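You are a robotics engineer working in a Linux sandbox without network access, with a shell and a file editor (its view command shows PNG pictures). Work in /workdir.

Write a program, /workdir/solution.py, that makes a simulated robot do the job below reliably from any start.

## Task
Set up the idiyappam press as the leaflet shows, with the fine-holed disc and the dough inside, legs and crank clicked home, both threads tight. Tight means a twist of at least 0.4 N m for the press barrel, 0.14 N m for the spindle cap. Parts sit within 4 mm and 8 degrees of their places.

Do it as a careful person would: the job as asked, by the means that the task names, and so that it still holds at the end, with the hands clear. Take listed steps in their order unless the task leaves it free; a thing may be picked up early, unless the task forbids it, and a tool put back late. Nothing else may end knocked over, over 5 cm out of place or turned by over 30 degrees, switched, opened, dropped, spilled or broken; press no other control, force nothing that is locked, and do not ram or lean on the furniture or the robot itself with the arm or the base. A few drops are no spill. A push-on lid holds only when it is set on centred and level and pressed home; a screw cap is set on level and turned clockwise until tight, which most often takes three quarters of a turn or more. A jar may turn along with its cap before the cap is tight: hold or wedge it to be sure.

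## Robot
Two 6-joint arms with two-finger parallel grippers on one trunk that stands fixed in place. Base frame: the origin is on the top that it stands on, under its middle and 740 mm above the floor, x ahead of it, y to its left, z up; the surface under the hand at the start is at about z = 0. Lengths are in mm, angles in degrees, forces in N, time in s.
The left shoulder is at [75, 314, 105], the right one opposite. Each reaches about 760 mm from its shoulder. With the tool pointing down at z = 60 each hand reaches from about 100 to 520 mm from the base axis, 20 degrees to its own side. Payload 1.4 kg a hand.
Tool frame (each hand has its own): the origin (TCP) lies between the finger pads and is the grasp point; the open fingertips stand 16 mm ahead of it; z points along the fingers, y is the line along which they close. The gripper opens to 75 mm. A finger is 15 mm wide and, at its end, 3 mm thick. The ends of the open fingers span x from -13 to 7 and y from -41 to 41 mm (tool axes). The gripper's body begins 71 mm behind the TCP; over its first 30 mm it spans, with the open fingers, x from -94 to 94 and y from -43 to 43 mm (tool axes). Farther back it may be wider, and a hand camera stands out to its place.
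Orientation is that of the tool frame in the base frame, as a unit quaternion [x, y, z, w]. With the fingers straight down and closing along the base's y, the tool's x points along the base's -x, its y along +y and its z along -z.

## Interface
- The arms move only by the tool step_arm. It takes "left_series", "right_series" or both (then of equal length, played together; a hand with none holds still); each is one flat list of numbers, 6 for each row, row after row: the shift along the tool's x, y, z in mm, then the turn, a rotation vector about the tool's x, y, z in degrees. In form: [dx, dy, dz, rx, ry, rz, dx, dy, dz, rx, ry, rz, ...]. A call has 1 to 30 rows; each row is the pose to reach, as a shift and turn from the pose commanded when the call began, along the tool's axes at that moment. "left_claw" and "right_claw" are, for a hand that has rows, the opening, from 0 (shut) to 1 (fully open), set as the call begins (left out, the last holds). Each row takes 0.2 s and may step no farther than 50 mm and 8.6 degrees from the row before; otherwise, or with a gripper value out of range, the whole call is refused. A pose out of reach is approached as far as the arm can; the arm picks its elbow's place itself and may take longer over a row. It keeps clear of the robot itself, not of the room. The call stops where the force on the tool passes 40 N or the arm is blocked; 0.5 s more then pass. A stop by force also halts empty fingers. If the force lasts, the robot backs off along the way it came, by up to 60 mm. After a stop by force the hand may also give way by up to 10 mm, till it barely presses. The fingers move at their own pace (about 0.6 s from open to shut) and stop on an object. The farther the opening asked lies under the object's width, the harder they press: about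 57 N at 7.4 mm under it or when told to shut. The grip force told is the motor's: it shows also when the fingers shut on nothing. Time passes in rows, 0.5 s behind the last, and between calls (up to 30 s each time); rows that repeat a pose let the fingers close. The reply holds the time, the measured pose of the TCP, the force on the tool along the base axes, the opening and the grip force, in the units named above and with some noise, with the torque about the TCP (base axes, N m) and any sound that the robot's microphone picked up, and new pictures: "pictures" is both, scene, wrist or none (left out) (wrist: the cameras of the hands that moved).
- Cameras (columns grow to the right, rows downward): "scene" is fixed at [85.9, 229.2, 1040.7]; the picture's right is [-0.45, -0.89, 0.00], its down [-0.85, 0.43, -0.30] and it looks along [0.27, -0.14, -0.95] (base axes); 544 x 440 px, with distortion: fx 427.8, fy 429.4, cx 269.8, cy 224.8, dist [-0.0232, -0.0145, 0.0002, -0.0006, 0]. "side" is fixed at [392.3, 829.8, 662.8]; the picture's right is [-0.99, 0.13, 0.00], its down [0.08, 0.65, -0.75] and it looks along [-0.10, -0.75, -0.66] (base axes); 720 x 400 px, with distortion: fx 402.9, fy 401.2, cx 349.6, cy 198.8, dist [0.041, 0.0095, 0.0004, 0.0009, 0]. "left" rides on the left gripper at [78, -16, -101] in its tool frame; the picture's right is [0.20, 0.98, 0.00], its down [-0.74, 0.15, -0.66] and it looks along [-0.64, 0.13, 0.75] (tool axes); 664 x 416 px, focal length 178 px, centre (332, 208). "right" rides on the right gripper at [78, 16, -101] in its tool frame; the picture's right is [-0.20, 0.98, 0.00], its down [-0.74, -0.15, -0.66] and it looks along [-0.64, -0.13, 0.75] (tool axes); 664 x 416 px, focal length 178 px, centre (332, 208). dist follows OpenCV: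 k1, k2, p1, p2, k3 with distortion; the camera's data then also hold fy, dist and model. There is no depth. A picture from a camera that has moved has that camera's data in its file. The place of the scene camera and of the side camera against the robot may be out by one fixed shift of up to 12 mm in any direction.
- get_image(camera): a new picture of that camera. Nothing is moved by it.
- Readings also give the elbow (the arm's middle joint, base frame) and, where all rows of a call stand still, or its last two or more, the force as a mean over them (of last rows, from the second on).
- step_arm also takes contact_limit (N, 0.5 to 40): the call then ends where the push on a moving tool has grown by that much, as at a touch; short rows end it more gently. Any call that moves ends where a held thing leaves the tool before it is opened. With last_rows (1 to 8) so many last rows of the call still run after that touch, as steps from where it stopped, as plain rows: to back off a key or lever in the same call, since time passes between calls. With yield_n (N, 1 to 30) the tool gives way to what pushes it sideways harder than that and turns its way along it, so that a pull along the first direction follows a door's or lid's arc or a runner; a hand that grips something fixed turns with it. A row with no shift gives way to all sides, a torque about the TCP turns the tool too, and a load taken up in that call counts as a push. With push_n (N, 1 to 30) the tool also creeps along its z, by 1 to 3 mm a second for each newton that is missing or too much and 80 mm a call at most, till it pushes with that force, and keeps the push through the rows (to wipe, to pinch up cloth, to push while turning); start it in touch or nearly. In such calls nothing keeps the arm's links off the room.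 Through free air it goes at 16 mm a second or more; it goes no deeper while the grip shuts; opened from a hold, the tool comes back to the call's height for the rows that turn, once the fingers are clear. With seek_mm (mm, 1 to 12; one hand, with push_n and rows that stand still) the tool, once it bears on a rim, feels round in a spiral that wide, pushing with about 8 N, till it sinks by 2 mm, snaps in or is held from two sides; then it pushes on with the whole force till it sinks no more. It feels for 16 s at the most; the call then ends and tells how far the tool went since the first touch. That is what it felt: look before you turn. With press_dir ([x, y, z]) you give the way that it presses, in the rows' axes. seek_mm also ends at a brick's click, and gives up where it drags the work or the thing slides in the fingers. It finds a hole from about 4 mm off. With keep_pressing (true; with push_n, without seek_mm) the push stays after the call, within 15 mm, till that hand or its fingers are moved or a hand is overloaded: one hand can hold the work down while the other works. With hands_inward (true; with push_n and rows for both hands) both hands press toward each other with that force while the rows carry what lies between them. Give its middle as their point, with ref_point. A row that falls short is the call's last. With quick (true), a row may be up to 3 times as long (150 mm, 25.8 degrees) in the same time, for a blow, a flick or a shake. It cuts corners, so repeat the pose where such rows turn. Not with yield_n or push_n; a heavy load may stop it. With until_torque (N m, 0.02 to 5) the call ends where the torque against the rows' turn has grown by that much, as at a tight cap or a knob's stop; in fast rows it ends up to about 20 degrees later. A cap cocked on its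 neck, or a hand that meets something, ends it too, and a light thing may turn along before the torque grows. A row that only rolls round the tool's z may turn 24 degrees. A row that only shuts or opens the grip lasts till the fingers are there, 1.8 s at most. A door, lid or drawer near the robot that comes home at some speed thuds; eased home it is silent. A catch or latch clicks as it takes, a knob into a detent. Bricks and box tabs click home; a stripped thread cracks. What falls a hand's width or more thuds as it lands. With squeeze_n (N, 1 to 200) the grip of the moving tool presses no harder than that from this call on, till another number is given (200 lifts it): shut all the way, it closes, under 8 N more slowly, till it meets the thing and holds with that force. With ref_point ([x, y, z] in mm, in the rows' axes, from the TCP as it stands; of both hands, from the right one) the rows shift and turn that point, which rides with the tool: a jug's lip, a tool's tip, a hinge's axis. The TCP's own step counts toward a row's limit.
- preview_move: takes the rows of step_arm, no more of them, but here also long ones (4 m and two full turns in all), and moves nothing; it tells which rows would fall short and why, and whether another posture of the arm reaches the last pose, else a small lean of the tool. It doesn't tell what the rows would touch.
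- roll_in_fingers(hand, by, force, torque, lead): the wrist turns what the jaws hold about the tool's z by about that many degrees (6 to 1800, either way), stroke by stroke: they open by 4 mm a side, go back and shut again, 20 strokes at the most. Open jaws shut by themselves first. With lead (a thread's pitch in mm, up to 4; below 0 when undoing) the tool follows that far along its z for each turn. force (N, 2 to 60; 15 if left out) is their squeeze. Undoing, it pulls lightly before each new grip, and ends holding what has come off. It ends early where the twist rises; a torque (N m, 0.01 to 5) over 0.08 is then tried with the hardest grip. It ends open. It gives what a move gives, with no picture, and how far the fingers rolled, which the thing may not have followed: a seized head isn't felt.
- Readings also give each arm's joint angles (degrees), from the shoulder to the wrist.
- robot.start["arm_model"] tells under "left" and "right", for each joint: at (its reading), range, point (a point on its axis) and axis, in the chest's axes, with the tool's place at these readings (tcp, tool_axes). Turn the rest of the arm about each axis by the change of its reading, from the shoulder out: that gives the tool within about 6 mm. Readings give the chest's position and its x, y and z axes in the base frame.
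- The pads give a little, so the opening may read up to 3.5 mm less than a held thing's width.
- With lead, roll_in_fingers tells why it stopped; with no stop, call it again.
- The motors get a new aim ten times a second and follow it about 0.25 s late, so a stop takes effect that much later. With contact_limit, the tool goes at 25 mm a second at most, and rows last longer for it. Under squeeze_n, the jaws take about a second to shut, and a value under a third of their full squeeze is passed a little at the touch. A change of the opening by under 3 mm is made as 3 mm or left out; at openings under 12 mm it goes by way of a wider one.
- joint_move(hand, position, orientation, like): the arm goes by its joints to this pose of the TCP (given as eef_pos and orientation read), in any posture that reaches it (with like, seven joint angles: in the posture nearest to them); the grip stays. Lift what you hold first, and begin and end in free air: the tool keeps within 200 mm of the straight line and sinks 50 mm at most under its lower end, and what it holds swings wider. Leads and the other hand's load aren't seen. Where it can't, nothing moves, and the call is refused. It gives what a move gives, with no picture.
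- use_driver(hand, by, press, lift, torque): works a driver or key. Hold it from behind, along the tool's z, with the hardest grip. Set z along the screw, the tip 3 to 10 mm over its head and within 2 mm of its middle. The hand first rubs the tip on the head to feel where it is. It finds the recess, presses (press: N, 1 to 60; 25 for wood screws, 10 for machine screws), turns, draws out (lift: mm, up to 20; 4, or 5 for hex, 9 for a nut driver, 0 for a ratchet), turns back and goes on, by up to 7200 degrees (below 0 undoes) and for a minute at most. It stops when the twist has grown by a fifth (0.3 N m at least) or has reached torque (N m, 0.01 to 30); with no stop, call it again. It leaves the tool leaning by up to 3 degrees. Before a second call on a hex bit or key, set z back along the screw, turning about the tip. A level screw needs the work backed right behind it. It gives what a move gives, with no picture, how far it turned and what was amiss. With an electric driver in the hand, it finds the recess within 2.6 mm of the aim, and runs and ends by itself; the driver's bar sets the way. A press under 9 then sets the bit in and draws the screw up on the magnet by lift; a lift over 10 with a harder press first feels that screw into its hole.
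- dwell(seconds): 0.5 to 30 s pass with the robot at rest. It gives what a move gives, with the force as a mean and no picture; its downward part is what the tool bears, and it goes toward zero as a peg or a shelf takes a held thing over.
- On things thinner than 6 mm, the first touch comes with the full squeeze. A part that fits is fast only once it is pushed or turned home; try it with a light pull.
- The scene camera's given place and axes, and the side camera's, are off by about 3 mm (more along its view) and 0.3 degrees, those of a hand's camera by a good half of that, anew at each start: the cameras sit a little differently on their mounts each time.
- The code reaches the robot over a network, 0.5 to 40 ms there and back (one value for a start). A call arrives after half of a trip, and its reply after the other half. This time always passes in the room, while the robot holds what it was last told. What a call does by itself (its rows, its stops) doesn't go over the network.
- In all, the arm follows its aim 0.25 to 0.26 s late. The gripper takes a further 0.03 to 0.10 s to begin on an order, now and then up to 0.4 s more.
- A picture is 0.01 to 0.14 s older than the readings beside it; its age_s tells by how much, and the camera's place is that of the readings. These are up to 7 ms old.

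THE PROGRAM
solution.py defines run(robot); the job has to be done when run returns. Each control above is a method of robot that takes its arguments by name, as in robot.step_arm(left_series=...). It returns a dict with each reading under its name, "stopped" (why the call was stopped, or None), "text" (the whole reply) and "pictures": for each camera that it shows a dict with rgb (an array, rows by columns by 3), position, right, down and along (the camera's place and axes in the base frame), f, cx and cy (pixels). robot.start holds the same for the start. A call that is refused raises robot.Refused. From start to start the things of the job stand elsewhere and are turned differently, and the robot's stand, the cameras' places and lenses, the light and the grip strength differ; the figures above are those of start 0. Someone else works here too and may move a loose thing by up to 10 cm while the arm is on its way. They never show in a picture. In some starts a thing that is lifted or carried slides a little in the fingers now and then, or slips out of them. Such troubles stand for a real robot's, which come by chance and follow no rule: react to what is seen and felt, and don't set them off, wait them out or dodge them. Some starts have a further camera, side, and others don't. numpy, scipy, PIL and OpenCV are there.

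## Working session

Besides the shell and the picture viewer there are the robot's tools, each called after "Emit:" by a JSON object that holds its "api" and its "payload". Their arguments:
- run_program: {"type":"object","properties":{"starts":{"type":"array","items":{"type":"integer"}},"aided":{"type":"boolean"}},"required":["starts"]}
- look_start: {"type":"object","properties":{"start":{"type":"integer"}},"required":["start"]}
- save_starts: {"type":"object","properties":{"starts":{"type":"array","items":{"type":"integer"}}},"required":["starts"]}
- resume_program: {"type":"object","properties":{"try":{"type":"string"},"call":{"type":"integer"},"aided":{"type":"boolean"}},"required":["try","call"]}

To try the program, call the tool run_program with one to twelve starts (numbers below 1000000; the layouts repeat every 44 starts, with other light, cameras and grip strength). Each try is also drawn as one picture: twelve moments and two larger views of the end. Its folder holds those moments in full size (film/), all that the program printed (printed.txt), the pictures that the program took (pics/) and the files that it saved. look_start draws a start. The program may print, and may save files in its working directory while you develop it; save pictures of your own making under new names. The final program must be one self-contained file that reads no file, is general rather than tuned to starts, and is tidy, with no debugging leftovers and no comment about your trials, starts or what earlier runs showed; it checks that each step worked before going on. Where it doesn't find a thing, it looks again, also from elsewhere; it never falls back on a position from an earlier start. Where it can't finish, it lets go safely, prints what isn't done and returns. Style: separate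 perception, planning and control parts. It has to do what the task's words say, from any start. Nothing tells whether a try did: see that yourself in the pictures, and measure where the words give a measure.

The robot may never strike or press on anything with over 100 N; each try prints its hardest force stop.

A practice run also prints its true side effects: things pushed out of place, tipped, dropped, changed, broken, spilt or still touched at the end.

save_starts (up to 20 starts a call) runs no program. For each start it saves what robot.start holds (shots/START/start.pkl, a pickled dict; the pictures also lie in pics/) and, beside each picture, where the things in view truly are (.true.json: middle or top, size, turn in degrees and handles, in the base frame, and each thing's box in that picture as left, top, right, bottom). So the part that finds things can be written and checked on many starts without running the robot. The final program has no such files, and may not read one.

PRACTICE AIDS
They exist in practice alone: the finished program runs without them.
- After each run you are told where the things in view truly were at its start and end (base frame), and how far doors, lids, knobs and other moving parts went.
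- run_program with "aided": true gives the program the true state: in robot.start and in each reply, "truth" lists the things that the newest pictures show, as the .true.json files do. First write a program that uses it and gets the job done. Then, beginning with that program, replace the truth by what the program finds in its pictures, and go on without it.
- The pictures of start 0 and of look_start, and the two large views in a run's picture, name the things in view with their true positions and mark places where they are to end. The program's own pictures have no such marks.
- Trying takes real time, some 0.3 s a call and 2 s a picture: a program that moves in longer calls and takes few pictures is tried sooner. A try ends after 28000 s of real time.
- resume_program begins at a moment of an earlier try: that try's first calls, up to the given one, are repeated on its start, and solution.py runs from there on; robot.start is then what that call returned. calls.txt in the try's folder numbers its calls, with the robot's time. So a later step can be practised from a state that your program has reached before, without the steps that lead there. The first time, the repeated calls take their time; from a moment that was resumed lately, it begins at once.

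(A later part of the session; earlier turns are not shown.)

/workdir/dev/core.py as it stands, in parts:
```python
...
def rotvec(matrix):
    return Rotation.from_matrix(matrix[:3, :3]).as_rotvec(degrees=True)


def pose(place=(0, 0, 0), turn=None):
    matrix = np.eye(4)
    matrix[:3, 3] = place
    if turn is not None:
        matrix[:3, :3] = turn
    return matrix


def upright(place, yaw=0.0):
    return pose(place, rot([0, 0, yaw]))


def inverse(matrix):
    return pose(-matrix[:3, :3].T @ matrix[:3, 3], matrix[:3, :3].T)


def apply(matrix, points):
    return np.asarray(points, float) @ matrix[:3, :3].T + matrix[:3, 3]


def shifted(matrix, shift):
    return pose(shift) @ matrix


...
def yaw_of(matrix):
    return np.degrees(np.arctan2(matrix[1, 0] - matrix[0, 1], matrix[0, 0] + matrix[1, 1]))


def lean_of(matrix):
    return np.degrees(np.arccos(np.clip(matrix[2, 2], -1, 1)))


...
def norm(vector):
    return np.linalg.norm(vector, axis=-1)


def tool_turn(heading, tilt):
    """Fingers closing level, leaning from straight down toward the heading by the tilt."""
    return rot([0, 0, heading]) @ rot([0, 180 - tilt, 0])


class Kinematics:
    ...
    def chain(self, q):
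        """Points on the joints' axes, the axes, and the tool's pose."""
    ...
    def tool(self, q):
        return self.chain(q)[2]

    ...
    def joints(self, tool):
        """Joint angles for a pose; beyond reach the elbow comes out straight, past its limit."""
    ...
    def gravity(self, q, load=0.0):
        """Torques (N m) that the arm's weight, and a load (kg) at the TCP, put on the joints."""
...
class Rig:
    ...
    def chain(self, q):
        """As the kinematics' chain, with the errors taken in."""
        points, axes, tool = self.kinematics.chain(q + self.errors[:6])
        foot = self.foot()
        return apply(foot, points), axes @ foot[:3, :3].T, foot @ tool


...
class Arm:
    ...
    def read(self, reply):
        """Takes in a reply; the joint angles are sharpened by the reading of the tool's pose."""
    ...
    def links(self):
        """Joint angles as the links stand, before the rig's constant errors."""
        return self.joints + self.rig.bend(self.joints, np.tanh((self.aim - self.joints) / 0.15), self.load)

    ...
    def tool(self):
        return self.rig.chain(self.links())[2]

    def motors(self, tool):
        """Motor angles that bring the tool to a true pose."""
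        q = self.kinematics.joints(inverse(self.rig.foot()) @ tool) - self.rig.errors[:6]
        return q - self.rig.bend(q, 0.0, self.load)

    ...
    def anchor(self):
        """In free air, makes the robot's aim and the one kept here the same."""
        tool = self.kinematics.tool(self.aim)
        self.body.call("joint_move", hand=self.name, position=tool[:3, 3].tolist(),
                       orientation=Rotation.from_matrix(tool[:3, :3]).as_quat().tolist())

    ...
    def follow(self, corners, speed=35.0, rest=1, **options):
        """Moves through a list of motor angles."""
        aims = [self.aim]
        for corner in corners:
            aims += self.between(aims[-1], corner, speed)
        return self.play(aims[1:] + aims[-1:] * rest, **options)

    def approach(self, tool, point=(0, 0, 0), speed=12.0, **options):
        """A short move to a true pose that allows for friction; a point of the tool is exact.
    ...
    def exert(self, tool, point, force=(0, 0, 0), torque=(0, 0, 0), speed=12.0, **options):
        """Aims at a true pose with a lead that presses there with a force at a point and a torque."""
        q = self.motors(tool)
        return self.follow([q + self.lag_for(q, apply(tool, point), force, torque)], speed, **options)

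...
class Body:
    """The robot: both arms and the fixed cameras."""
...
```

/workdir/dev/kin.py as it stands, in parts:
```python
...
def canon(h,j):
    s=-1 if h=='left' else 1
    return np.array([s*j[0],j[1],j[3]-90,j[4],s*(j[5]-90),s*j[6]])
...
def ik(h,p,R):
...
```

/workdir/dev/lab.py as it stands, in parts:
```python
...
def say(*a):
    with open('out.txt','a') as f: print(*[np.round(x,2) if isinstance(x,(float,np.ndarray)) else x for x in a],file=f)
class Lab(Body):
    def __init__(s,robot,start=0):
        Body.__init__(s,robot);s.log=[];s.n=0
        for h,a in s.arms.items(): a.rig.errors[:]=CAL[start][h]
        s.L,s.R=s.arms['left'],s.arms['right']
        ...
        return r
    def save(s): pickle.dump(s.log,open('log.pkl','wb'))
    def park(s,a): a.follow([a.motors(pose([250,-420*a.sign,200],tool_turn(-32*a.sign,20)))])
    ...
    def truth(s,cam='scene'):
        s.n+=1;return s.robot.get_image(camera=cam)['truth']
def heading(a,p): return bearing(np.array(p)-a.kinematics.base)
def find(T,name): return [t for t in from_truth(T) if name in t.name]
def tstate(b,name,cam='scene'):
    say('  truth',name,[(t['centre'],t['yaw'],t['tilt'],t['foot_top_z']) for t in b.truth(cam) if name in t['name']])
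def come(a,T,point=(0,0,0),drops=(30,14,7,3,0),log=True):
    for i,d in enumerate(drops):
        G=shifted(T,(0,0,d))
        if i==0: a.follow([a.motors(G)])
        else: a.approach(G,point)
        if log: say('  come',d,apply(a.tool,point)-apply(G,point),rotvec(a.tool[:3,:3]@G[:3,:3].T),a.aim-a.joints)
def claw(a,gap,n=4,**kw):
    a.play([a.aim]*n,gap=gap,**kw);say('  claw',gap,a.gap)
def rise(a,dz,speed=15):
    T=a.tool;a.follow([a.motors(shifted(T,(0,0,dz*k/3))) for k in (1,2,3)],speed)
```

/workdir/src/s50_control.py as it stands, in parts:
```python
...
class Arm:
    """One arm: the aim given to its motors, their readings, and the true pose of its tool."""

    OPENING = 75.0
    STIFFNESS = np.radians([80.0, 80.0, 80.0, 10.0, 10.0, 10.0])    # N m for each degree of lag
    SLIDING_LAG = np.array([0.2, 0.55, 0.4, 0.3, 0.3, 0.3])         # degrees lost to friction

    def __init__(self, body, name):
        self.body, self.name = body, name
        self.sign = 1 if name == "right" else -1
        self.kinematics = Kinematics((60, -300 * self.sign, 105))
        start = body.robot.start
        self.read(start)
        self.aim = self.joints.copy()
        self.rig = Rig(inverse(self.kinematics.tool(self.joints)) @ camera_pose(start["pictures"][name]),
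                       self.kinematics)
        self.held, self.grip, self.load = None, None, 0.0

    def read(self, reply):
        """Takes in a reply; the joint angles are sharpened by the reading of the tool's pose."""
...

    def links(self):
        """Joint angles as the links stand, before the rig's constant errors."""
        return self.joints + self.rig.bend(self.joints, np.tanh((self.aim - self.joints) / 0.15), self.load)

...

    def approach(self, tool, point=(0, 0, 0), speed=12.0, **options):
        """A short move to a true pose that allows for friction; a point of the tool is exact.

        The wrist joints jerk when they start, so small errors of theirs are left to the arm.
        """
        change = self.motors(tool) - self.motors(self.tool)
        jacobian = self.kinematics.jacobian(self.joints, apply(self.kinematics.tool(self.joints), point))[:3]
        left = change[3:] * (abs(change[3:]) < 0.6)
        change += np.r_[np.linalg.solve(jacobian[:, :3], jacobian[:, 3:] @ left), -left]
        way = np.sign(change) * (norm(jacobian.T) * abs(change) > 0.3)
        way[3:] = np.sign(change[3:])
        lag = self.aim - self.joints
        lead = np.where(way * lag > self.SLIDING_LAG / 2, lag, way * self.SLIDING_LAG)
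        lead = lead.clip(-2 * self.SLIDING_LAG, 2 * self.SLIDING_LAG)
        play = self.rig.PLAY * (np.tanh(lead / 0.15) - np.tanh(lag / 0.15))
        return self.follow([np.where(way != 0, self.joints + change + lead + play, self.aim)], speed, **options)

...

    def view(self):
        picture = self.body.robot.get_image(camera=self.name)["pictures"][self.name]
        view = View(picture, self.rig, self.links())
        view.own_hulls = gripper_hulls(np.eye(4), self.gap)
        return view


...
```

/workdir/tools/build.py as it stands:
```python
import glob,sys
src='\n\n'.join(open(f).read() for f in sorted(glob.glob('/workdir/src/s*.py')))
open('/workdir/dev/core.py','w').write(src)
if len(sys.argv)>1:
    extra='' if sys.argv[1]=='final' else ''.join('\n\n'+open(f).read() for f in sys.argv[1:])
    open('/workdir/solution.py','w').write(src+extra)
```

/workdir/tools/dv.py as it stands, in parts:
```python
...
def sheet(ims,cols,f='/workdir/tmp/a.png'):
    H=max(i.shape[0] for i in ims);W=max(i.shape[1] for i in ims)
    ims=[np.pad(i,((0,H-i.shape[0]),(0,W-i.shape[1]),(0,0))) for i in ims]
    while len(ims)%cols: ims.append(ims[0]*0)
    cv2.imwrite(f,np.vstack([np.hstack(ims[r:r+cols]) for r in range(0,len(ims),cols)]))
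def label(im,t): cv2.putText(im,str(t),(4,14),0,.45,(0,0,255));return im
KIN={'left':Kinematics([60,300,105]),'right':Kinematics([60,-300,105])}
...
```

```bash
cd /workdir && cat runs/008_start0/out.txt
```

```text
LEG 5
  come 45 [-0.54  3.55 -2.97] [0.23 0.82 0.17] [-0.25 -0.71  0.4  -0.43  0.19 -0.26]
  come 20 [-0.23 -0.9  -0.57] [ 0.18  0.25 -0.33] [-0.2  -0.84  0.48 -0.6   0.11 -0.15]
  come 8 [ 0.52 -0.27 -0.95] [ 0.32 -0.17 -0.28] [ 0.27  0.61  0.15 -0.12  0.16 -0.18]
  come 0 [-0.91 -0.1   0.07] [ 0.3  -0.04 -0.2 ] [ 0.26  0.88  0.05 -0.14  0.18 -0.16]
  claw 0 13.0
[-5.1 -0.5 -4.9]
  come 30 [-1.67  1.99 -5.96] [ 0.72  1.12 -0.04] [-0.11 -0.98  0.2  -0.49 -0.25 -0.11]
  come 14 [-1.78  0.42 -1.21] [ 0.08  0.4  -0.14] [ 0.01 -1.04  0.08 -0.64 -0.18 -0.03]
  come 7 [-0.98  1.12 -1.24] [-0.06  0.4   0.01] [ 0.15 -1.05  0.13 -0.6  -0.29 -0.04]
  come 3 [-0.07  0.22 -0.86] [-0.21  0.13  0.01] [ 0.19  0.65  0.07 -0.3  -0.2  -0.03]
  come 0 [-0.29  1.01 -1.3 ] [0.17 0.52 0.12] [ 0.15  0.53 -0.48 -0.37 -0.18  0.01]
  truth leg [([441.0, 464.0, 54.0], -96.0, 0, [7.0, 101.0]), ([435.0, 410.0, 54.0], -96.0, 0, [7.0, 101.0]), ([332.0, 20.0, 68.0], -150.0, 1, [21.0, 115.0])]
hole [332.82  18.27   7.  ]
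12 [-0.   -0.21 11.51] [ 4.  -2.1  0.5]
9 [-0.66 -0.56  6.05] [ 4.5 -3.7  1.2]
6 [-0.28 -0.49  6.  ] [ 0.1 -1.4 -1.3]
F 4 [-2.47  1.05  1.39] [ 0.29  0.66 -0.15] [ 1.4 -0.5  2.4]
F 8 [-2.24  1.19  0.51] [ 0.39  0.65 -0.21] [ 3.7 -3.6 10.5]
   > 25 None ['heard: snap']
F 12 [-2.    2.12 -0.84] [ 0.54  0.6  -0.14] [ 1.8 -1.7 11.6]
F 16 [-1.75  3.06 -1.23] [ 0.54  0.6  -0.05] [ 2.6 -2.4 17.6]
F 20 [-2.76  3.65 -1.47] [ 0.73  0.58 -0.15] [ 0.1  0.5 19.4]
F 24 [-4.39  6.38 -3.6 ] [ 1.14  0.97 -0.06] [ 0.5  0.  23.3]
F 28 [-6.48  6.86 -7.72] [ 1.83  1.34 -0.26] [ 0.7  0.5 25.4]
F 32 [-6.01  8.24 -8.  ] [ 1.92  1.43 -0.17] [ 2.1 -0.7 29.1]
F 4 [-2.36  0.98 -0.31] [ 0.15  0.43 -0.15] [-1.6  1.3  3.9]
  claw 40 39.8
  truth leg [([441.0, 464.0, 54.0], -96.0, 0, [7.0, 101.0]), ([435.0, 410.0, 54.0], -96.0, 0, [7.0, 101.0]), ([331.0, 20.0, 54.0], -150.0, 0, [7.0, 101.0])]
  truth board [([359.0, 75.0, 10.0], -87.0, 0, [0.0, 20.0])]
LEG 36
  come 45 [-0.03  0.66 -3.01] [-0.24  0.84 -0.  ] [-0.05 -0.85  0.65 -0.63 -0.02 -0.06]
  come 20 [-0.87 -0.52 -0.54] [-0.04  0.21 -0.07] [-0.16 -0.83  0.54 -0.72 -0.   -0.04]
  come 8 [-0.6   0.23 -1.58] [ 0.03 -0.13 -0.01] [ 0.15  0.74 -0.09 -0.03 -0.02 -0.07]
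  come 0 [ 0.3  -0.36 -0.09] [ 0.02 -0.04 -0.07] [-0.15  0.74  0.38 -0.23 -0.01 -0.03]
  claw 0 13.0
[-4.8 -1.8 -4.4]
  come 30 [-2.8   1.72 -7.44] [ 0.64  1.34 -0.04] [-0.04 -1.05  0.14 -0.53 -0.11 -0.06]
  come 14 [-2.34  0.95 -2.2 ] [ 0.16  0.62 -0.15] [-0.02 -1.24  0.29 -0.85 -0.16 -0.09]
  come 7 [-1.07  1.08 -1.47] [-0.02  0.33  0.08] [ 0.16 -1.1   0.01 -0.58 -0.13  0.01]
  come 3 [-1.68  0.44 -0.88] [-0.08  0.25 -0.05] [-0.16 -0.95 -0.02 -0.51 -0.15 -0.01]
  come 0 [-0.93  0.4   0.81] [-0.03  0.37  0.05] [ 0.21  0.86 -0.66 -0.51 -0.15  0.03]
  truth leg [([441.0, 464.0, 54.0], -96.0, 0, [7.0, 101.0]), ([421.0, 79.0, 70.0], -144.0, 0, [23.0, 117.0]), ([331.0, 20.0, 54.0], -150.0, 0, [7.0, 101.0])]
hole [421.85  78.32   7.  ]
12 [-0.58  0.69 10.31] [ 3.4 -2.1  0.4]
9 [-0.73  0.56  7.38] [-3.6  1.3 -1.5]
6 [-1.04  0.82  2.49] [ 4.2 -3.   0.6]
F 4 [-1.77  0.05  1.09] [ 0.07  0.52 -0.12] [ 2.2 -0.3  4.4]
F 8 [-1.66  0.93  0.6 ] [0.1  0.61 0.01] [ 1.8 -0.5  9.7]
F 12 [-1.89  1.44 -0.03] [ 0.13  0.45 -0.11] [ 0.1 -0.1 11.5]
   > 57 None ['heard: snap']
F 16 [-2.59  1.11 -1.48] [ 0.33  0.55 -0.19] [ 0.   0.1 16.4]
F 20 [-3.05  2.73 -2.16] [ 0.51  0.6  -0.13] [ 2.  -1.1 20.2]
F 24 [-5.62  4.03 -3.82] [ 0.85  1.15 -0.14] [-1.1  1.1 23.4]
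F 28 [-6.72  5.81 -8.01] [ 1.23  1.76 -0.04] [ 1. -1. 26.]
F 32 [-6.92  6.4  -8.46] [1.32 1.81 0.05] [ 3.2 -1.3 30. ]
F 4 [-1.24  0.09 -0.18] [-0.12  0.26 -0.03] [-2.1  1.4  3.8]
  claw 40 39.8
  truth leg [([441.0, 464.0, 54.0], -96.0, 0, [7.0, 101.0]), ([421.0, 78.0, 54.0], -144.0, 0, [7.0, 101.0]), ([331.0, 20.0, 54.0], -150.0, 0, [7.0, 101.0])]
  truth board [([359.0, 75.0, 10.0], -87.0, 0, [0.0, 20.0])]
LEG 67
  come 45 [ 0.15 -0.43 -5.54] [-0.37  0.81 -0.12] [ 0.02 -0.82  0.12 -0.16 -0.04 -0.04]
  come 20 [-1.99 -0.65 -1.01] [-0.08  0.38  0.03] [ 0.22 -0.71  0.08 -0.32  0.04 -0.01]
  come 8 [-0.89 -0.26  0.35] [ 0.05 -0.03  0.04] [ 0.2   0.81  0.09 -0.22  0.02 -0.  ]
  come 0 [-2.18 -0.42 -1.97] [-0.36  0.41  0.04] [ 0.1   0.78  0.09 -0.39 -0.15 -0.05]
  claw 0 13.0
[-5.9 -2.4 -5.5]
  come 30 [-1.85  2.34 -3.59] [0.69 1.31 0.24] [-0.14 -1.1   0.61 -0.95 -0.06  0.01]
  come 14 [-1.9   1.22 -0.54] [0.14 0.39 0.  ] [-0.15 -1.08  0.53 -0.95 -0.07 -0.02]
  come 7 [-1.2  0.4 -3.1] [ 0.11  0.39 -0.03] [-0.11  0.28  0.18 -0.37 -0.08 -0.01]
  come 3 [-1.4   0.51 -1.26] [ 0.08  0.34 -0.03] [-0.11 -0.65  0.27 -0.47 -0.08 -0.  ]
  come 0 [-0.06  0.35  1.15] [-0.05  0.16  0.17] [ 0.16 -0.68  0.58 -0.86 -0.07  0.07]
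  truth leg [([326.0, 127.0, 70.0], -152.0, 0, [23.0, 117.0]), ([421.0, 78.0, 54.0], -144.0, 0, [7.0, 101.0]), ([331.0, 20.0, 54.0], -150.0, 0, [7.0, 101.0])]
hole [325.33 125.4    7.  ]
12 [-0.85  0.82 10.84] [ 0.8 -0.6  0.1]
9 [-1.02  0.83  6.76] [ 1.9 -1.6  1.5]
6 [-0.99  0.77  4.16] [-2.9  1.6 -2.7]
F 4 [-1.15  1.26  1.52] [0.25 0.62 0.14] [ 1.6 -1.2  3.7]
F 8 [-1.7   0.73  1.17] [ 0.39  0.48 -0.05] [ 2.4 -0.8 10. ]
F 12 [-1.94  1.23  0.73] [ 0.44  0.41 -0.11] [ 1.  -0.1 13.3]
   > 88 None ['heard: snap']
F 16 [-1.91  2.08 -0.34] [ 0.61  0.44 -0.05] [ 1.3  0.5 15.5]
F 20 [-2.39  2.74 -0.64] [ 0.79  0.5  -0.1 ] [ 1.8  0.2 20. ]
F 24 [-4.56  5.75 -3.42] [1.19 1.11 0.07] [ 1.5 -0.8 22.3]
F 28 [-5.53  6.97 -5.81] [1.52 1.61 0.2 ] [ 1.8  0.2 25.4]
F 32 [-6.25  6.84 -6.06] [ 1.73  1.6  -0.02] [ 1.6 -0.8 30.3]
F 4 [-0.58  1.53  0.57] [0.13 0.23 0.24] [-2.4  0.6  3. ]
  claw 40 39.8
  truth leg [([325.0, 127.0, 54.0], -152.0, 0, [7.0, 101.0]), ([421.0, 79.0, 54.0], -144.0, 0, [7.0, 101.0]), ([331.0, 20.0, 54.0], -150.0, 0, [7.0, 101.0])]
  truth board [([359.0, 75.0, 10.0], -87.0, 0, [0.0, 20.0])]
```

```bash
cd /workdir && export OMP_NUM_THREADS=1 && python - <<'E'
s=open('dev/lab.py').read()
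s=s.replace("        Body.__init__(s,robot);s.log=[];s.n=0","""        class Fake: pass
        f=Fake();f.start=pickle.load(open(f'/workdir/shots/{start}/start.pkl','rb'))
        Body.__init__(s,f);s.robot=robot;s.log=[];s.n=0;s.pics=[]
        for a in s.arms.values(): a.read(robot.start);a.aim=a.joints.copy()""")
s=s.replace("pickle.dump(s.log,open('log.pkl','wb'))","pickle.dump(s.log,open('log.pkl','wb'));pickle.dump(s.pics,open('pics.pkl','wb'))")
s+='''
TIP=np.array([-1,0,10.])
def griptool(p,hd,tilt): 
    R=tool_turn(hd,tilt);return pose(np.array(p)-R@TIP,R)
def shot(b,a,tag):
    r=b.robot.get_image(camera=a.name);b.n+=1
    b.pics.append(dict(pic=r['pictures'][a.name],h=a.name,links=a.links(),gap=a.gap,tag=tag,truth=r.get('truth'),rig=a.rig,arms={h:(x.links(),x.gap) for h,x in b.arms.items()}))
def pick(b,a,th,local,hd,tilt,gap,lift=100,squeeze=200,over=80):
    G=griptool(apply(th.pose,local),hd,tilt);say('PICK',th.name,b.n)
    a.follow([a.motors(shifted(G,(0,0,max(over,lift)))),a.motors(shifted(G,(0,0,over)))],gap=gap)
    come(a,G,TIP,drops=(45,20,8,0),log=False);say('  at',apply(a.tool,TIP)-apply(G,TIP));shot(b,a,'pre '+th.kind)
    claw(a,0,n=8,squeeze_n=squeeze);grip=inverse(a.tool)@th.pose
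    rise(a,lift);shot(b,a,'held '+th.kind);tstate(b,th.name,a.name);say('  expect',(a.tool@grip)[:3,3],lean_of(a.tool@grip))
    return grip
def lower(b,a,P,tip,depths,forces):
    g=apply(P,tip)
    for d in depths:
        a.approach(shifted(P,(0,0,d)),tip);say('  low',d,apply(a.tool,tip)-g,a.force)
    for F in forces:
        z=apply(a.tool,tip)[2]-g[2]
        a.exert(shifted(P,(0,0,max(z-1,0))),tip,(0,0,-F),rest=2);say('  F',F,apply(a.tool,tip)-g,rotvec(a.tool[:3,:3]@P[:3,:3].T),a.force)
'''
open('dev/lab.py','w').write(s)
E
cat > solution.py <<'E'
import sys; sys.path.insert(0,'/workdir/dev')
from lab import *
def run(robot):
    b=Lab(robot)
    for a in b.arms.values(): a.anchor()
    try: job(b)
    finally: b.save()
def job(b):
    a=b.L;T=b.truth();board=find(T,'board')[0];c=board.place*[1,1,0];by=yaw_of(board.pose)
    dish=find(T,'dish')[0];hd=heading(a,dish.place);dish.pose=upright(dish.place,hd)
    grip=pick(b,a,dish,(0,48,14),hd,22,25,lift=125,over=60)
    P=upright(c+[0,0,20],by+60)@inverse(grip);tip=grip[:3,3]
    a.follow([a.motors(shifted(P,(0,0,105)))]);come(a,P,tip,(95,80,55,30,15,6));tstate(b,'dish',a.name)
    lower(b,a,P,tip,(2,),(1,));claw(a,14);rise(a,110);tstate(b,'dish',a.name)
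    br=find(T,'bracket')[0]
    grip=pick(b,a,br,(0,0,15),-22,20,75,lift=120,over=60)
    P=upright(c+[0,0,89.5],by)@inverse(grip);tip=grip[:3,3]
    a.follow([a.motors(shifted(P,(0,0,45)))]);come(a,P,tip,(35,25,19,15));tstate(b,'bracket',a.name);shot(b,a,'over bracket')
    lower(b,a,P,tip,(11,8,5,2),(3,8,15,2));claw(a,72);rise(a,50);shot(b,a,'done bracket');b.park(a);tstate(b,'bracket');tstate(b,'board')
    a=b.R;d=find(T,'fine')[0]
    grip=pick(b,a,d,(0,0,7),heading(a,d.place),22,62,lift=130,over=60)
    P=upright(c+[0,0,115],yaw_of(d.pose)+heading(a,c)-heading(a,d.place))@inverse(grip);tip=grip[:3,3]
    a.follow([a.motors(shifted(P,(0,0,30)))]);come(a,P,tip,(22,12,6,3,0));tstate(b,'fine',a.name);shot(b,a,'over disc')
    claw(a,58);rise(a,30);shot(b,a,'done disc');tstate(b,'fine',a.name);b.park(a);tstate(b,'fine')
E
```

```text
(no output)
```

Emit:
{"api": "resume_program", "payload": {"try": "008_start0", "call": 99, "aided": true}}

```text
start 0: the program ran to its end; ended at 223 s after 81 calls; force stops 0; side effects: none; picture: runs/009_start0/film.png
truly, at the start (base frame, mm): round press board middle [360.0, 74.0, 10.0], turned -86.0 degrees; noodle dish middle [302.0, 459.0, 14.0], turned -96.0 degrees; three-cornered bracket middle [291.0, 306.0, 15.0], turned -96.0 degrees; fine-holed disc middle [254.0, -168.0, 16.0], turned -98.0 degrees; rice dough roll middle [355.0, -92.0, 31.0], turned -98.0 degrees; brass piston middle [339.0, -169.0, 16.0], turned -98.0 degrees; press leg middle [441.0, 464.0, 54.0], turned -96.0 degrees; press leg middle [435.0, 410.0, 54.0], turned -96.0 degrees; press leg middle [430.0, 355.0, 54.0], turned -96.0 degrees; press barrel middle [436.0, -128.0, 44.0], turned -98.0 degrees; spindle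 cap middle [420.0, -241.0, 39.0], turned -98.0 degrees; press crank middle [325.0, -275.0, 23.0], turned -98.0 degrees; dark tray middle [340.0, -199.0, 7.0], turned -98.0 degrees; slotted disc middle [243.0, -247.0, 16.0], turned -98.0 degrees; dark tray middle [333.0, 370.0, 10.0], turned -96.0 degrees; star-holed disc middle [264.0, -88.0, 16.0], turned -98.0 degrees
truly, at the end (base frame, mm): round press board middle [359.0, 75.0, 10.0], turned -87.0 degrees; noodle dish middle [361.0, 75.0, 30.0], turned -159.0 degrees; three-cornered bracket middle [369.0, 81.0, 112.0], turned -87.0 degrees; fine-holed disc middle [355.0, 77.0, 117.0], turned -90.0 degrees; rice dough roll middle [355.0, -92.0, 31.0], turned -98.0 degrees; brass piston middle [339.0, -169.0, 16.0], turned -98.0 degrees; press leg middle [325.0, 127.0, 54.0], turned -152.0 degrees; press leg middle [421.0, 79.0, 54.0], turned -144.0 degrees; press leg middle [331.0, 20.0, 54.0], turned -150.0 degrees; press barrel middle [436.0, -128.0, 44.0], turned -98.0 degrees; spindle cap middle [420.0, -241.0, 39.0], turned -98.0 degrees; press crank middle [325.0, -275.0, 23.0], turned -98.0 degrees; dark tray middle [333.0, 370.0, 10.0], turned -96.0 degrees; slotted disc middle [243.0, -247.0, 16.0], turned -98.0 degrees; dark tray middle [340.0, -199.0, 7.0], turned -98.0 degrees; star-holed disc middle [264.0, -88.0, 16.0], turned -98.0 degrees
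```

```bash
cd /workdir && cat $(ls -d runs/* | tail -1)/out.txt
```

```text
PICK noodle dish 3
  at [-0.08 -0.02  0.84]
  claw 0 2.6
  truth noodle dish [([301.0, 458.0, 128.0], -99.0, 8, [108.0, 147.0])]
  expect [301.3  457.04 122.71] 0.88
  come 95 [-1.06  2.19  4.6 ] [-0.05 -0.04 -0.47] [-0.17  0.3   0.61 -0.88 -0.24 -0.63]
  come 80 [-1.61  0.56 -0.79] [-0.17  0.29  0.36] [-0.12  0.6   0.1  -0.51 -0.11 -0.24]
  come 55 [-0.71  0.55 -1.88] [0.02 0.74 0.46] [-0.16  0.18  0.62 -0.91 -0.13 -0.2 ]
  come 30 [-1.73  0.07 -1.72] [0.05 0.59 0.3 ] [-0.04  0.34  0.62 -0.86 -0.05 -0.2 ]
  come 15 [-1.3   0.53 -1.03] [-0.05  0.46  0.51] [ 0.22  0.29  0.51 -0.77 -0.04 -0.09]
  come 6 [-0.03 -0.18  3.31] [-0.21  0.2   0.49] [ 0.22  0.45  1.09 -1.37 -0.05 -0.1 ]
  truth dish [([359.0, 76.0, 35.0], -159.0, 8, [17.0, 53.0])]
  low 2 [ 1.97 -1.43  5.71] [ 1.5 -1.6  5.5]
  F 1 [ 1.34 -2.07  6.  ] [-0.86 -0.33  0.34] [-2.2  1.7  1.1]
  claw 14 14.0
  truth dish [([361.0, 75.0, 30.0], -159.0, 0, [20.0, 39.0])]
PICK three-cornered bracket 26
  at [-1.05  0.58 -0.75]
  claw 0 57.5
  truth three-cornered bracket [([286.0, 306.0, 126.0], -96.0, 2, [113.0, 138.0])]
  expect [268.83 307.34 115.46] 2.0
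  come 35 [-7.01  2.06 -4.3 ] [ 0.52  1.94 -0.82] [-0.02 -0.28 -0.28 -1.19 -0.87 -0.55]
  come 25 [-4.61  4.02 -8.7 ] [1.08 1.54 0.32] [-0.04 -0.79 -0.61 -0.99 -0.57 -0.32]
  come 19 [-4.05  3.2  -7.16] [0.9  1.38 0.34] [-0.23 -1.33 -0.26 -1.08 -0.6  -0.26]
  come 15 [-4.    3.17 -3.35] [0.81 1.2  0.33] [-0.22 -1.48  0.36 -1.67 -0.57 -0.26]
  truth bracket [([371.0, 80.0, 112.0], -86.0, 1, [100.0, 124.0])]
  low 11 [-3.26  2.63 11.56] [ 5.2 -2.1  3.3]
  low 8 [-3.42  2.73 10.79] [ 4.2 -2.7  2.7]
  low 5 [-3.43  2.14 10.69] [1.  0.5 6.6]
  low 2 [-2.85  2.74 10.62] [ 0.4 -0.4 10.4]
  F 3 [-2.21  3.98 10.79] [0.13 0.09 0.58] [-7.   4.7 -0.9]
  F 8 [-3.1   3.23 10.57] [0.35 0.16 0.34] [-3.8  2.1  6.4]
  F 15 [-4.05  3.11  9.9 ] [0.56 0.34 0.22] [-1.4  1.1 13.1]
  F 2 [-2.86  2.96 10.98] [0.3  0.3  0.35] [-1.4  1.1  2.6]
  claw 72 72.3
  truth bracket [([371.0, 80.0, 112.0], -86.0, 0, [101.0, 122.0])]
  truth board [([359.0, 75.0, 10.0], -87.0, 0, [0.0, 20.0])]
PICK fine-holed disc 57
  at [-0.43  0.52 -0.58]
  claw 0 45.8
  truth fine-holed disc [([252.0, -169.0, 143.0], -98.0, 0, [141.0, 146.0])]
  expect [ 252.37 -168.64  141.39] 0.2
  come 22 [-0.4  -1.85  0.45] [-0.23 -0.   -0.2 ] [ 0.02  0.22 -0.27 -0.14 -0.14 -0.07]
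  come 12 [-0.33 -2.36 -4.39] [-1.05  0.49 -0.21] [ 0.28 -1.24  0.76 -1.1  -0.24 -0.06]
  come 6 [-0.32 -2.33  1.26] [-0.34 -0.11 -0.17] [ 0.41 -0.84  0.67 -0.97 -0.26 -0.04]
  come 3 [-0.41 -2.17  4.21] [-0.05 -0.34 -0.19] [ 0.52 -0.31  0.71 -1.03 -0.28 -0.06]
  come 0 [-0.53 -1.89  6.56] [-0.01 -0.85 -0.13] [ 0.34  1.42  0.71 -0.95 -0.68 -0.05]
  truth fine [([358.0, 73.0, 124.0], -81.0, 1, [122.0, 126.0])]
  claw 58 57.7
  truth fine [([355.0, 77.0, 117.0], -90.0, 54, [94.0, 140.0])]
  truth fine [([355.0, 77.0, 117.0], -90.0, 54, [94.0, 140.0])]
```

```bash
cd /workdir && export OMP_NUM_THREADS=1 && cat > tmp/k3.py <<'E'
import sys; sys.path.insert(0,'/workdir/tools')
from dv import *
import kin
for run in ('runs/004_start0','runs/004_start3'):
  log,pics=pickle.load(open(run+'/log.pkl','rb'))
  for h in KIN:
    K=KIN[h];A=[];G=[];D=[];prev=None
    for tag,rep,cmd in log:
        if h+'_eef_pos' not in rep or rep['stopped']: continue
        q=kin.canon(h,rep[h+'_joint angles']);qc=kin.ik(h,*cmd[h])
        if prev is not None and qc is not None and abs(qc-q).max()<2.5: A.append(qc-q);G.append(K.gravity(q));D.append(q-prev)
        prev=q
    A,G,D=map(np.array,(A,G,D))
    print(run,h,len(A))
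    for j in range(6):
        m=abs(D[:,j])>1.5;s=np.sign(D[m,j]);g=G[m,j]
        X=np.c_[s,g,s*abs(g)] if j in (1,2,3,4) else np.c_[s,np.ones(m.sum())]
        c=np.linalg.lstsq(X,A[m,j],rcond=None)[0]
        print('  J',j+1,m.sum(),'sign,grav,sign*grav',np.round(c,3).tolist(),'res %.3f'%np.std(A[m,j]-X@c),'g %.2f..%.2f'%(g.min(),g.max()),'+%.2f -%.2f'%(A[m,j][s>0].mean(),-A[m,j][s<0].mean()))
E
python tmp/k3.py; python - <<'E'
import sys; sys.path.insert(0,'/workdir/tools')
from dv import *
log=pickle.load(open('runs/009_start0/log.pkl','rb'))
for i,(c,kw,r,st) in enumerate(log):
    h='left' if i<46 else 'right'
    print(i,np.array(r[h+'_contact_force']),r[h+'_finger_gap'],r[h+'_grasp_force'],st[h][0]-st[h][1]) if 20<i<40 else 0
E
```

```text
runs/004_start0 left 121
  J 1 32 sign,grav,sign*grav [0.219, 0.059] res 0.117 g 0.00..0.00 +0.28 -0.16
  J 2 34 sign,grav,sign*grav [0.156, -0.01, 0.064] res 0.173 g 2.82..9.91 +0.58 -0.58
  J 3 29 sign,grav,sign*grav [-2.332, -0.031, 0.559] res 0.250 g 4.80..5.42 +0.34 -0.60
  J 4 21 sign,grav,sign*grav [0.208, -0.06, 0.476] res 0.253 g -0.00..0.66 +0.33 -0.43
  J 5 26 sign,grav,sign*grav [0.302, 1.3, 2.491] res 0.186 g -0.20..0.11 +0.37 -0.35
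  J 6 33 sign,grav,sign*grav [0.463, 0.018] res 0.139 g -0.00..0.00 +0.48 -0.45
runs/004_start0 right 121
  J 1 37 sign,grav,sign*grav [0.18, -0.011] res 0.102 g 0.00..0.00 +0.17 -0.19
  J 2 32 sign,grav,sign*grav [0.285, -0.007, 0.036] res 0.269 g 2.81..11.05 +0.56 -0.57
  J 3 37 sign,grav,sign*grav [-2.255, -0.029, 0.521] res 0.472 g 4.81..5.49 +0.25 -0.51
  J 4 25 sign,grav,sign*grav [0.525, 0.118, -0.221] res 0.271 g -0.11..0.59 +0.51 -0.36
  J 5 31 sign,grav,sign*grav [0.318, -0.461, -0.192] res 0.138 g -0.18..0.11 +0.37 -0.30
  J 6 34 sign,grav,sign*grav [0.351, -0.005] res 0.146 g -0.00..0.00 +0.35 -0.36
runs/004_start3 left 121
  J 1 31 sign,grav,sign*grav [0.235, 0.052] res 0.172 g 0.00..0.00 +0.29 -0.18
  J 2 33 sign,grav,sign*grav [0.361, 0.005, 0.036] res 0.330 g 2.80..11.07 +0.70 -0.53
  J 3 29 sign,grav,sign*grav [-2.083, -0.05, 0.515] res 0.616 g 4.83..5.45 +0.28 -0.75
  J 4 23 sign,grav,sign*grav [0.309, 0.147, 0.234] res 0.334 g 0.02..0.72 +0.48 -0.29
  J 5 30 sign,grav,sign*grav [0.311, 1.025, 1.576] res 0.094 g -0.20..0.16 +0.39 -0.30
  J 6 32 sign,grav,sign*grav [0.459, 0.065] res 0.166 g -0.00..0.00 +0.52 -0.39
runs/004_start3 right 121
  J 1 36 sign,grav,sign*grav [0.165, -0.018] res 0.141 g 0.00..0.00 +0.15 -0.18
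  J 2 36 sign,grav,sign*grav [0.462, -0.0, 0.03] res 0.257 g 2.83..10.05 +0.70 -0.65
  J 3 37 sign,grav,sign*grav [1.25, -0.023, -0.133] res 0.467 g 4.80..5.49 +0.44 -0.70
  J 4 29 sign,grav,sign*grav [0.213, -0.02, 0.394] res 0.300 g -0.11..0.56 +0.35 -0.33
  J 5 30 sign,grav,sign*grav [0.434, -0.752, -0.983] res 0.128 g -0.16..0.10 +0.44 -0.40
  J 6 36 sign,grav,sign*grav [0.43, -0.019] res 0.152 g -0.00..0.00 +0.41 -0.45
21 [ 0.9 -0.5  2. ] 74.6 0.0 [ 0.26  0.24  0.49 -0.6   0.64  0.39]
22 [ 0.9 -1.6  2.2] 74.6 0.0 [ 0.04  0.13  0.6  -0.67  0.29  0.26]
23 [0.5 0.6 2.7] 74.6 0.0 [ 0.06  0.31  0.48 -0.48  0.32  0.22]
24 [-0.6 -0.5  2.8] 74.6 0.1 [ 0.01  0.01  0.62 -0.8   0.32  0.24]
25 [ 0.5 -0.7  2.8] 57.5 56.9 [-0.04  0.1   0.57 -0.56  0.34  0.12]
26 [-2.9 -0.7 -5.4] 57.5 56.5 [-0.   -0.33 -1.41 -0.19  0.08  0.09]
27 [-2.7  3.9 -6.5] 57.5 56.7 [-0.02 -0.02 -1.64 -0.46 -0.89 -0.53]
28 [ 1.2 -0.6 -0.8] 57.5 56.5 [-0.02 -0.28 -0.28 -1.19 -0.87 -0.55]
29 [ 2.9 -2.5 -0.9] 57.5 56.9 [-0.04 -0.79 -0.61 -0.99 -0.57 -0.32]
30 [ 4.8 -3.1 -0.9] 57.5 57.1 [-0.23 -1.33 -0.26 -1.08 -0.6  -0.26]
31 [ 3.8 -2.7  0.3] 57.5 56.5 [-0.22 -1.48  0.36 -1.67 -0.57 -0.26]
32 [ 5.2 -2.1  3.3] 57.5 57.0 [-0.23 -1.49  1.19 -2.31 -0.59 -0.27]
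33 [ 4.2 -2.7  2.7] 57.5 56.7 [-0.19 -0.29  0.42 -1.19 -0.5  -0.24]
34 [1.  0.5 6.6] 57.5 56.7 [-0.13  1.29  0.79 -1.86 -0.48 -0.27]
35 [ 0.4 -0.4 10.4] 57.5 57.1 [-0.21  1.87  1.77 -2.46 -0.45 -0.3 ]
36 [-7.   4.7 -0.9] 57.5 56.8 [-0.14  1.49 -0.01  0.46  0.19  0.26]
37 [-3.8  2.1  6.4] 57.5 56.7 [-0.01  2.68  1.13  1.59  0.47  0.24]
38 [-1.4  1.1 13.1] 57.5 57.7 [0.05 4.38 2.72 3.12 0.76 0.25]
39 [-1.4  1.1  2.6] 57.5 56.9 [-0.03  0.94  0.38 -0.34  0.16  0.21]
```

```bash
cd /workdir && export OMP_NUM_THREADS=1 && cat > tools/pv.py <<'E'
"""pv.py run [tag substr ...]: sheet of lab pictures (turned upright, cropped)"""
import sys; sys.path.insert(0,'/workdir/tools');sys.path.insert(0,'/workdir/dev')
from dv import *
P=pickle.load(open(sys.argv[1]+'/pics.pkl','rb'));ims=[]
for p in P:
    if len(sys.argv)>2 and not any(t in p['tag'] for t in sys.argv[2:]): continue
    im=(255*(p['pic']['rgb'][:,:,::-1]/255.)**.75).astype(np.uint8)
    ims.append(label(cv2.resize(im[60:330,180:484],None,fx=1.6,fy=1.6,interpolation=cv2.INTER_CUBIC),p['tag']))
sheet(ims,4)
E
python tools/pv.py runs/009_start0
```

```text
(no output)
```

View /workdir/tmp/a.png

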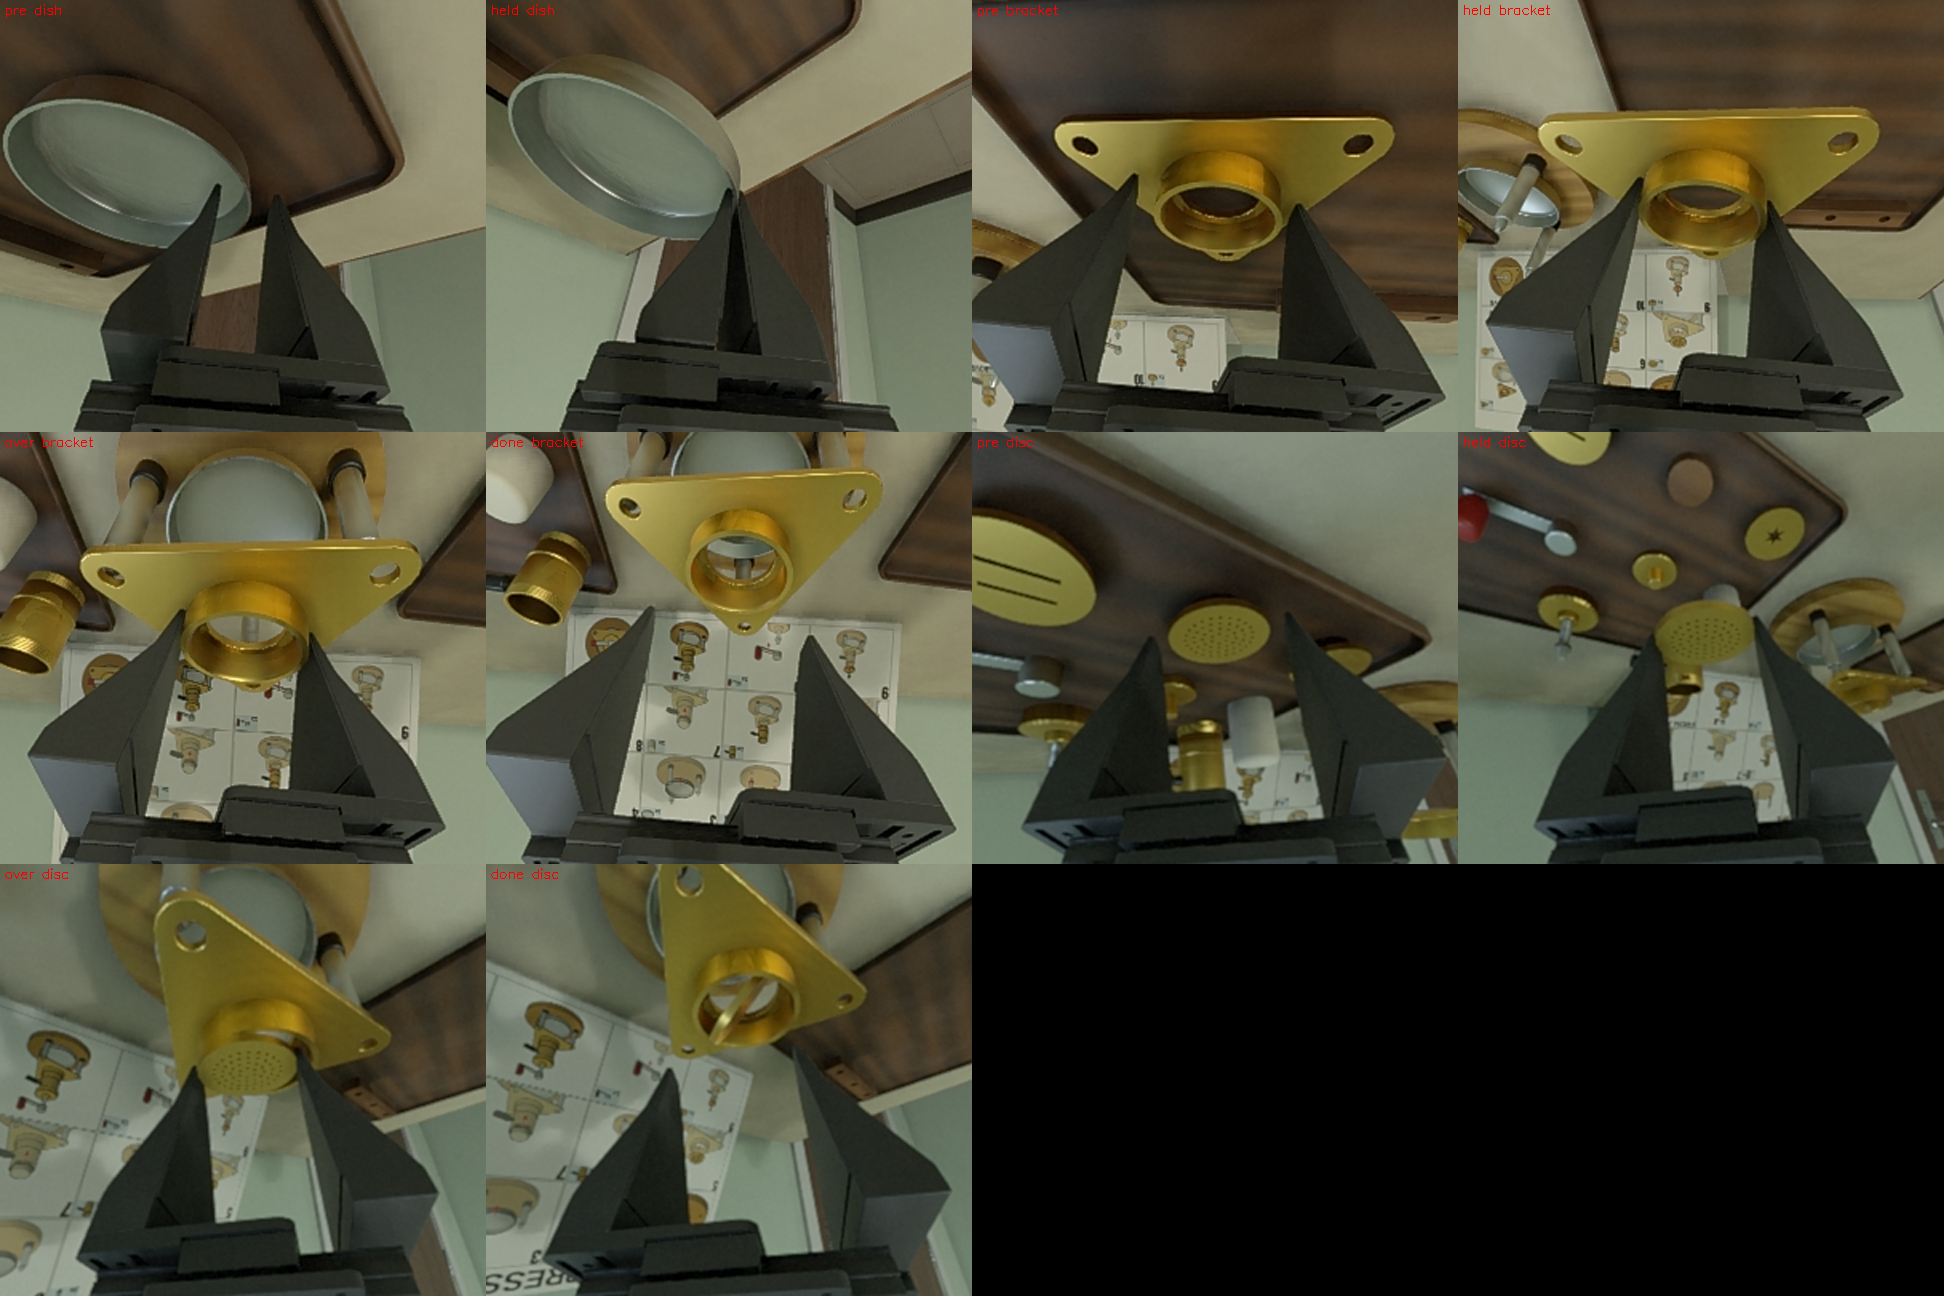

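```bash
cd /workdir && export OMP_NUM_THREADS=1 && python - <<'E'
s=open('src/s50_control.py').read()
a=s.index('    def approach(');b=s.index('    def view(')
s=s[:a]+'''    def lead(self, q, point=(0, 0, 0), force=(0, 0, 0), torque=(0, 0, 0)):
        """By how much the aim must lead the motors to bear the load and to exert a wrench."""
        points, axes, tool = self.rig.chain(q)
        weight = self.kinematics.gravity(q, self.load) - self.kinematics.gravity(q)
        push = np.cross(axes, apply(tool, point) - points) @ force / 1000
        return (push + axes @ torque - weight) / self.STIFFNESS

    def aim_for(self, tool, *wrench):
        q = self.motors(tool)
        return q + self.lead(q, *wrench)

    def go(self, tools, speed=35.0, **options):
        """Moves through a list of true poses."""
        self.learnt[:] = 0
        return self.follow([self.aim_for(tool) for tool in tools], speed, **options)

    def approach(self, tool, point=(0, 0, 0), speed=10.0, **options):
        """A short move to a true pose that allows for friction; a point of the tool is exact.

        The wrist joints jerk when they start, so small errors of theirs are left to the arm.
        """
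        change = self.motors(tool) - self.motors(self.tool)
        spot = apply(self.kinematics.tool(self.joints), point)
        jacobian = self.kinematics.jacobian(self.joints, spot)[:3]
        left = change[3:] * (abs(change[3:]) < 0.6)
        change += np.r_[np.linalg.solve(jacobian[:, :3], jacobian[:, 3:] @ left), -left]
        moving = np.r_[norm(jacobian.T[:3]) * abs(change[:3]) > 0.3, change[3:] != 0]
        way = np.sign(change)
        goal = self.joints + change + self.rig.PLAY * (way - self.drag())
        side = (way > 0).astype(int), np.arange(6)
        aim = goal + self.lead(goal) + way * self.FRICTION + self.learnt[side]
        reply = self.follow([np.where(moving, aim, self.aim)], speed, **options)
        self.learnt[side] = (self.learnt[side] + 0.7 * moving * (goal - self.joints)).clip(-0.7, 0.7)
        return reply

    def exert(self, tool, point, force=(0, 0, 0), torque=(0, 0, 0), speed=12.0, **options):
        """Aims at a true pose with a lead that exerts a force at a point of the tool, and a torque."""
        return self.follow([self.aim_for(tool, point, force, torque)], speed, **options)

'''+s[b:]
s=s.replace("SLIDING_LAG = np.array([0.2, 0.55, 0.4, 0.3, 0.3, 0.3])         # degrees lost to friction","FRICTION = np.array([0.17, 0.55, 0.42, 0.38, 0.28, 0.3])        # degrees of lag lost to friction")
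s=s.replace("        self.held, self.grip, self.load = None, None, 0.0\n","        self.held, self.grip, self.load = None, None, 0.0\n        self.learnt = np.zeros((2, 6))     # further lag met in each way of each joint\n")
s=s.replace('''    def links(self):''','''    def drag(self):
        """The way in which each motor pulls its link, from -1 to 1."""
        return np.tanh((self.aim - self.joints - self.lead(self.joints)) / 0.1)

    def links(self):''').replace("np.tanh((self.aim - self.joints) / 0.15), self.load)","self.drag(), self.load)")
open('src/s50_control.py','w').write(s)
s=open('dev/lab.py').read()
s=s.replace("if i==0: a.follow([a.motors(G)])","if i==0: a.go([G])").replace("a.follow([a.motors(shifted(T,(0,0,dz*k/3))) for k in (1,2,3)],speed)","a.go([shifted(T,(0,0,dz*k/3)) for k in (1,2,3)],speed)")
s=s.replace("grip=inverse(a.tool)@th.pose\n","grip=inverse(a.tool)@th.pose;a.load=MASS[th.kind]\n").replace("    rise(a,lift);shot","    rise(a,lift);weigh(a);shot")
s+='''
MASS=dict(leg=.1,dish=.06,bracket=.28,disc=.05,barrel=.3,dough=.07,piston=.1,cap=.25,crank=.06)
def weigh(a):
    q=a.aim.copy();L=[]
    for s in (1,-1):
        a.follow([q+s*np.array([0,1.5,-1.5,2,0,0]),q],8);L.append(a.aim-a.joints)
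    K=a.kinematics;u=-(K.gravity(q,1)-K.gravity(q))/a.STIFFNESS
    say('  weigh',(np.mean(L,0)/u)[1:4],(L[1]-L[0])/2)
def drop(a,gap): a.load=0;claw(a,gap)
'''
open('dev/lab.py','w').write(s)
E
python tools/build.py
cat > solution.py <<'E'
import sys; sys.path.insert(0,'/workdir/dev')
from lab import *
def run(robot):
    b=Lab(robot)
    for a in b.arms.values(): a.anchor()
    try: job(b)
    finally: b.save()
def job(b):
    a=b.L;T=b.truth();board=find(T,'board')[0];c=board.place*[1,1,0];by=yaw_of(board.pose)
    dish=find(T,'dish')[0];hd=heading(a,dish.place);dish.pose=upright(dish.place,hd)
    grip=pick(b,a,dish,(0,48,14),hd,22,25,lift=125,over=60)
    P=upright(c+[0,0,20],by+60)@inverse(grip);tip=grip[:3,3]
    a.go([shifted(P,(0,0,105))]);come(a,P,tip,(95,80,55,30,15,6),0)
    lower(b,a,P,tip,(2,),(1,));drop(a,14);rise(a,110);weigh(a);tstate(b,'dish',a.name)
    br=find(T,'bracket')[0]
    grip=pick(b,a,br,(0,0,15),-22,20,75,lift=120,over=60)
    P=upright(c+[0,0,89.5],by)@inverse(grip);tip=grip[:3,3]
    a.go([shifted(P,(0,0,45))]);come(a,P,tip,(35,25,19,15,15));tstate(b,'bracket',a.name);shot(b,a,'over bracket')
    lower(b,a,P,tip,(11,8,5,2),(3,8,15,2));drop(a,72);rise(a,50);shot(b,a,'done bracket');b.park(a);tstate(b,'bracket');tstate(b,'board')
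    a=b.R;d=find(T,'fine')[0]
    grip=pick(b,a,d,(0,0,7),heading(a,d.place),22,62,lift=130,over=60)
    P=upright(c+[0,0,115],yaw_of(d.pose)+heading(a,c)-heading(a,d.place))@inverse(grip);tip=grip[:3,3]
    a.go([shifted(P,(0,0,30))]);come(a,P,tip,(22,12,6,3,0,0));tstate(b,'fine',a.name);shot(b,a,'over disc')
    drop(a,58);rise(a,30);shot(b,a,'done disc');tstate(b,'fine',a.name);b.park(a);tstate(b,'fine')
E
```

```text
(no output)
```

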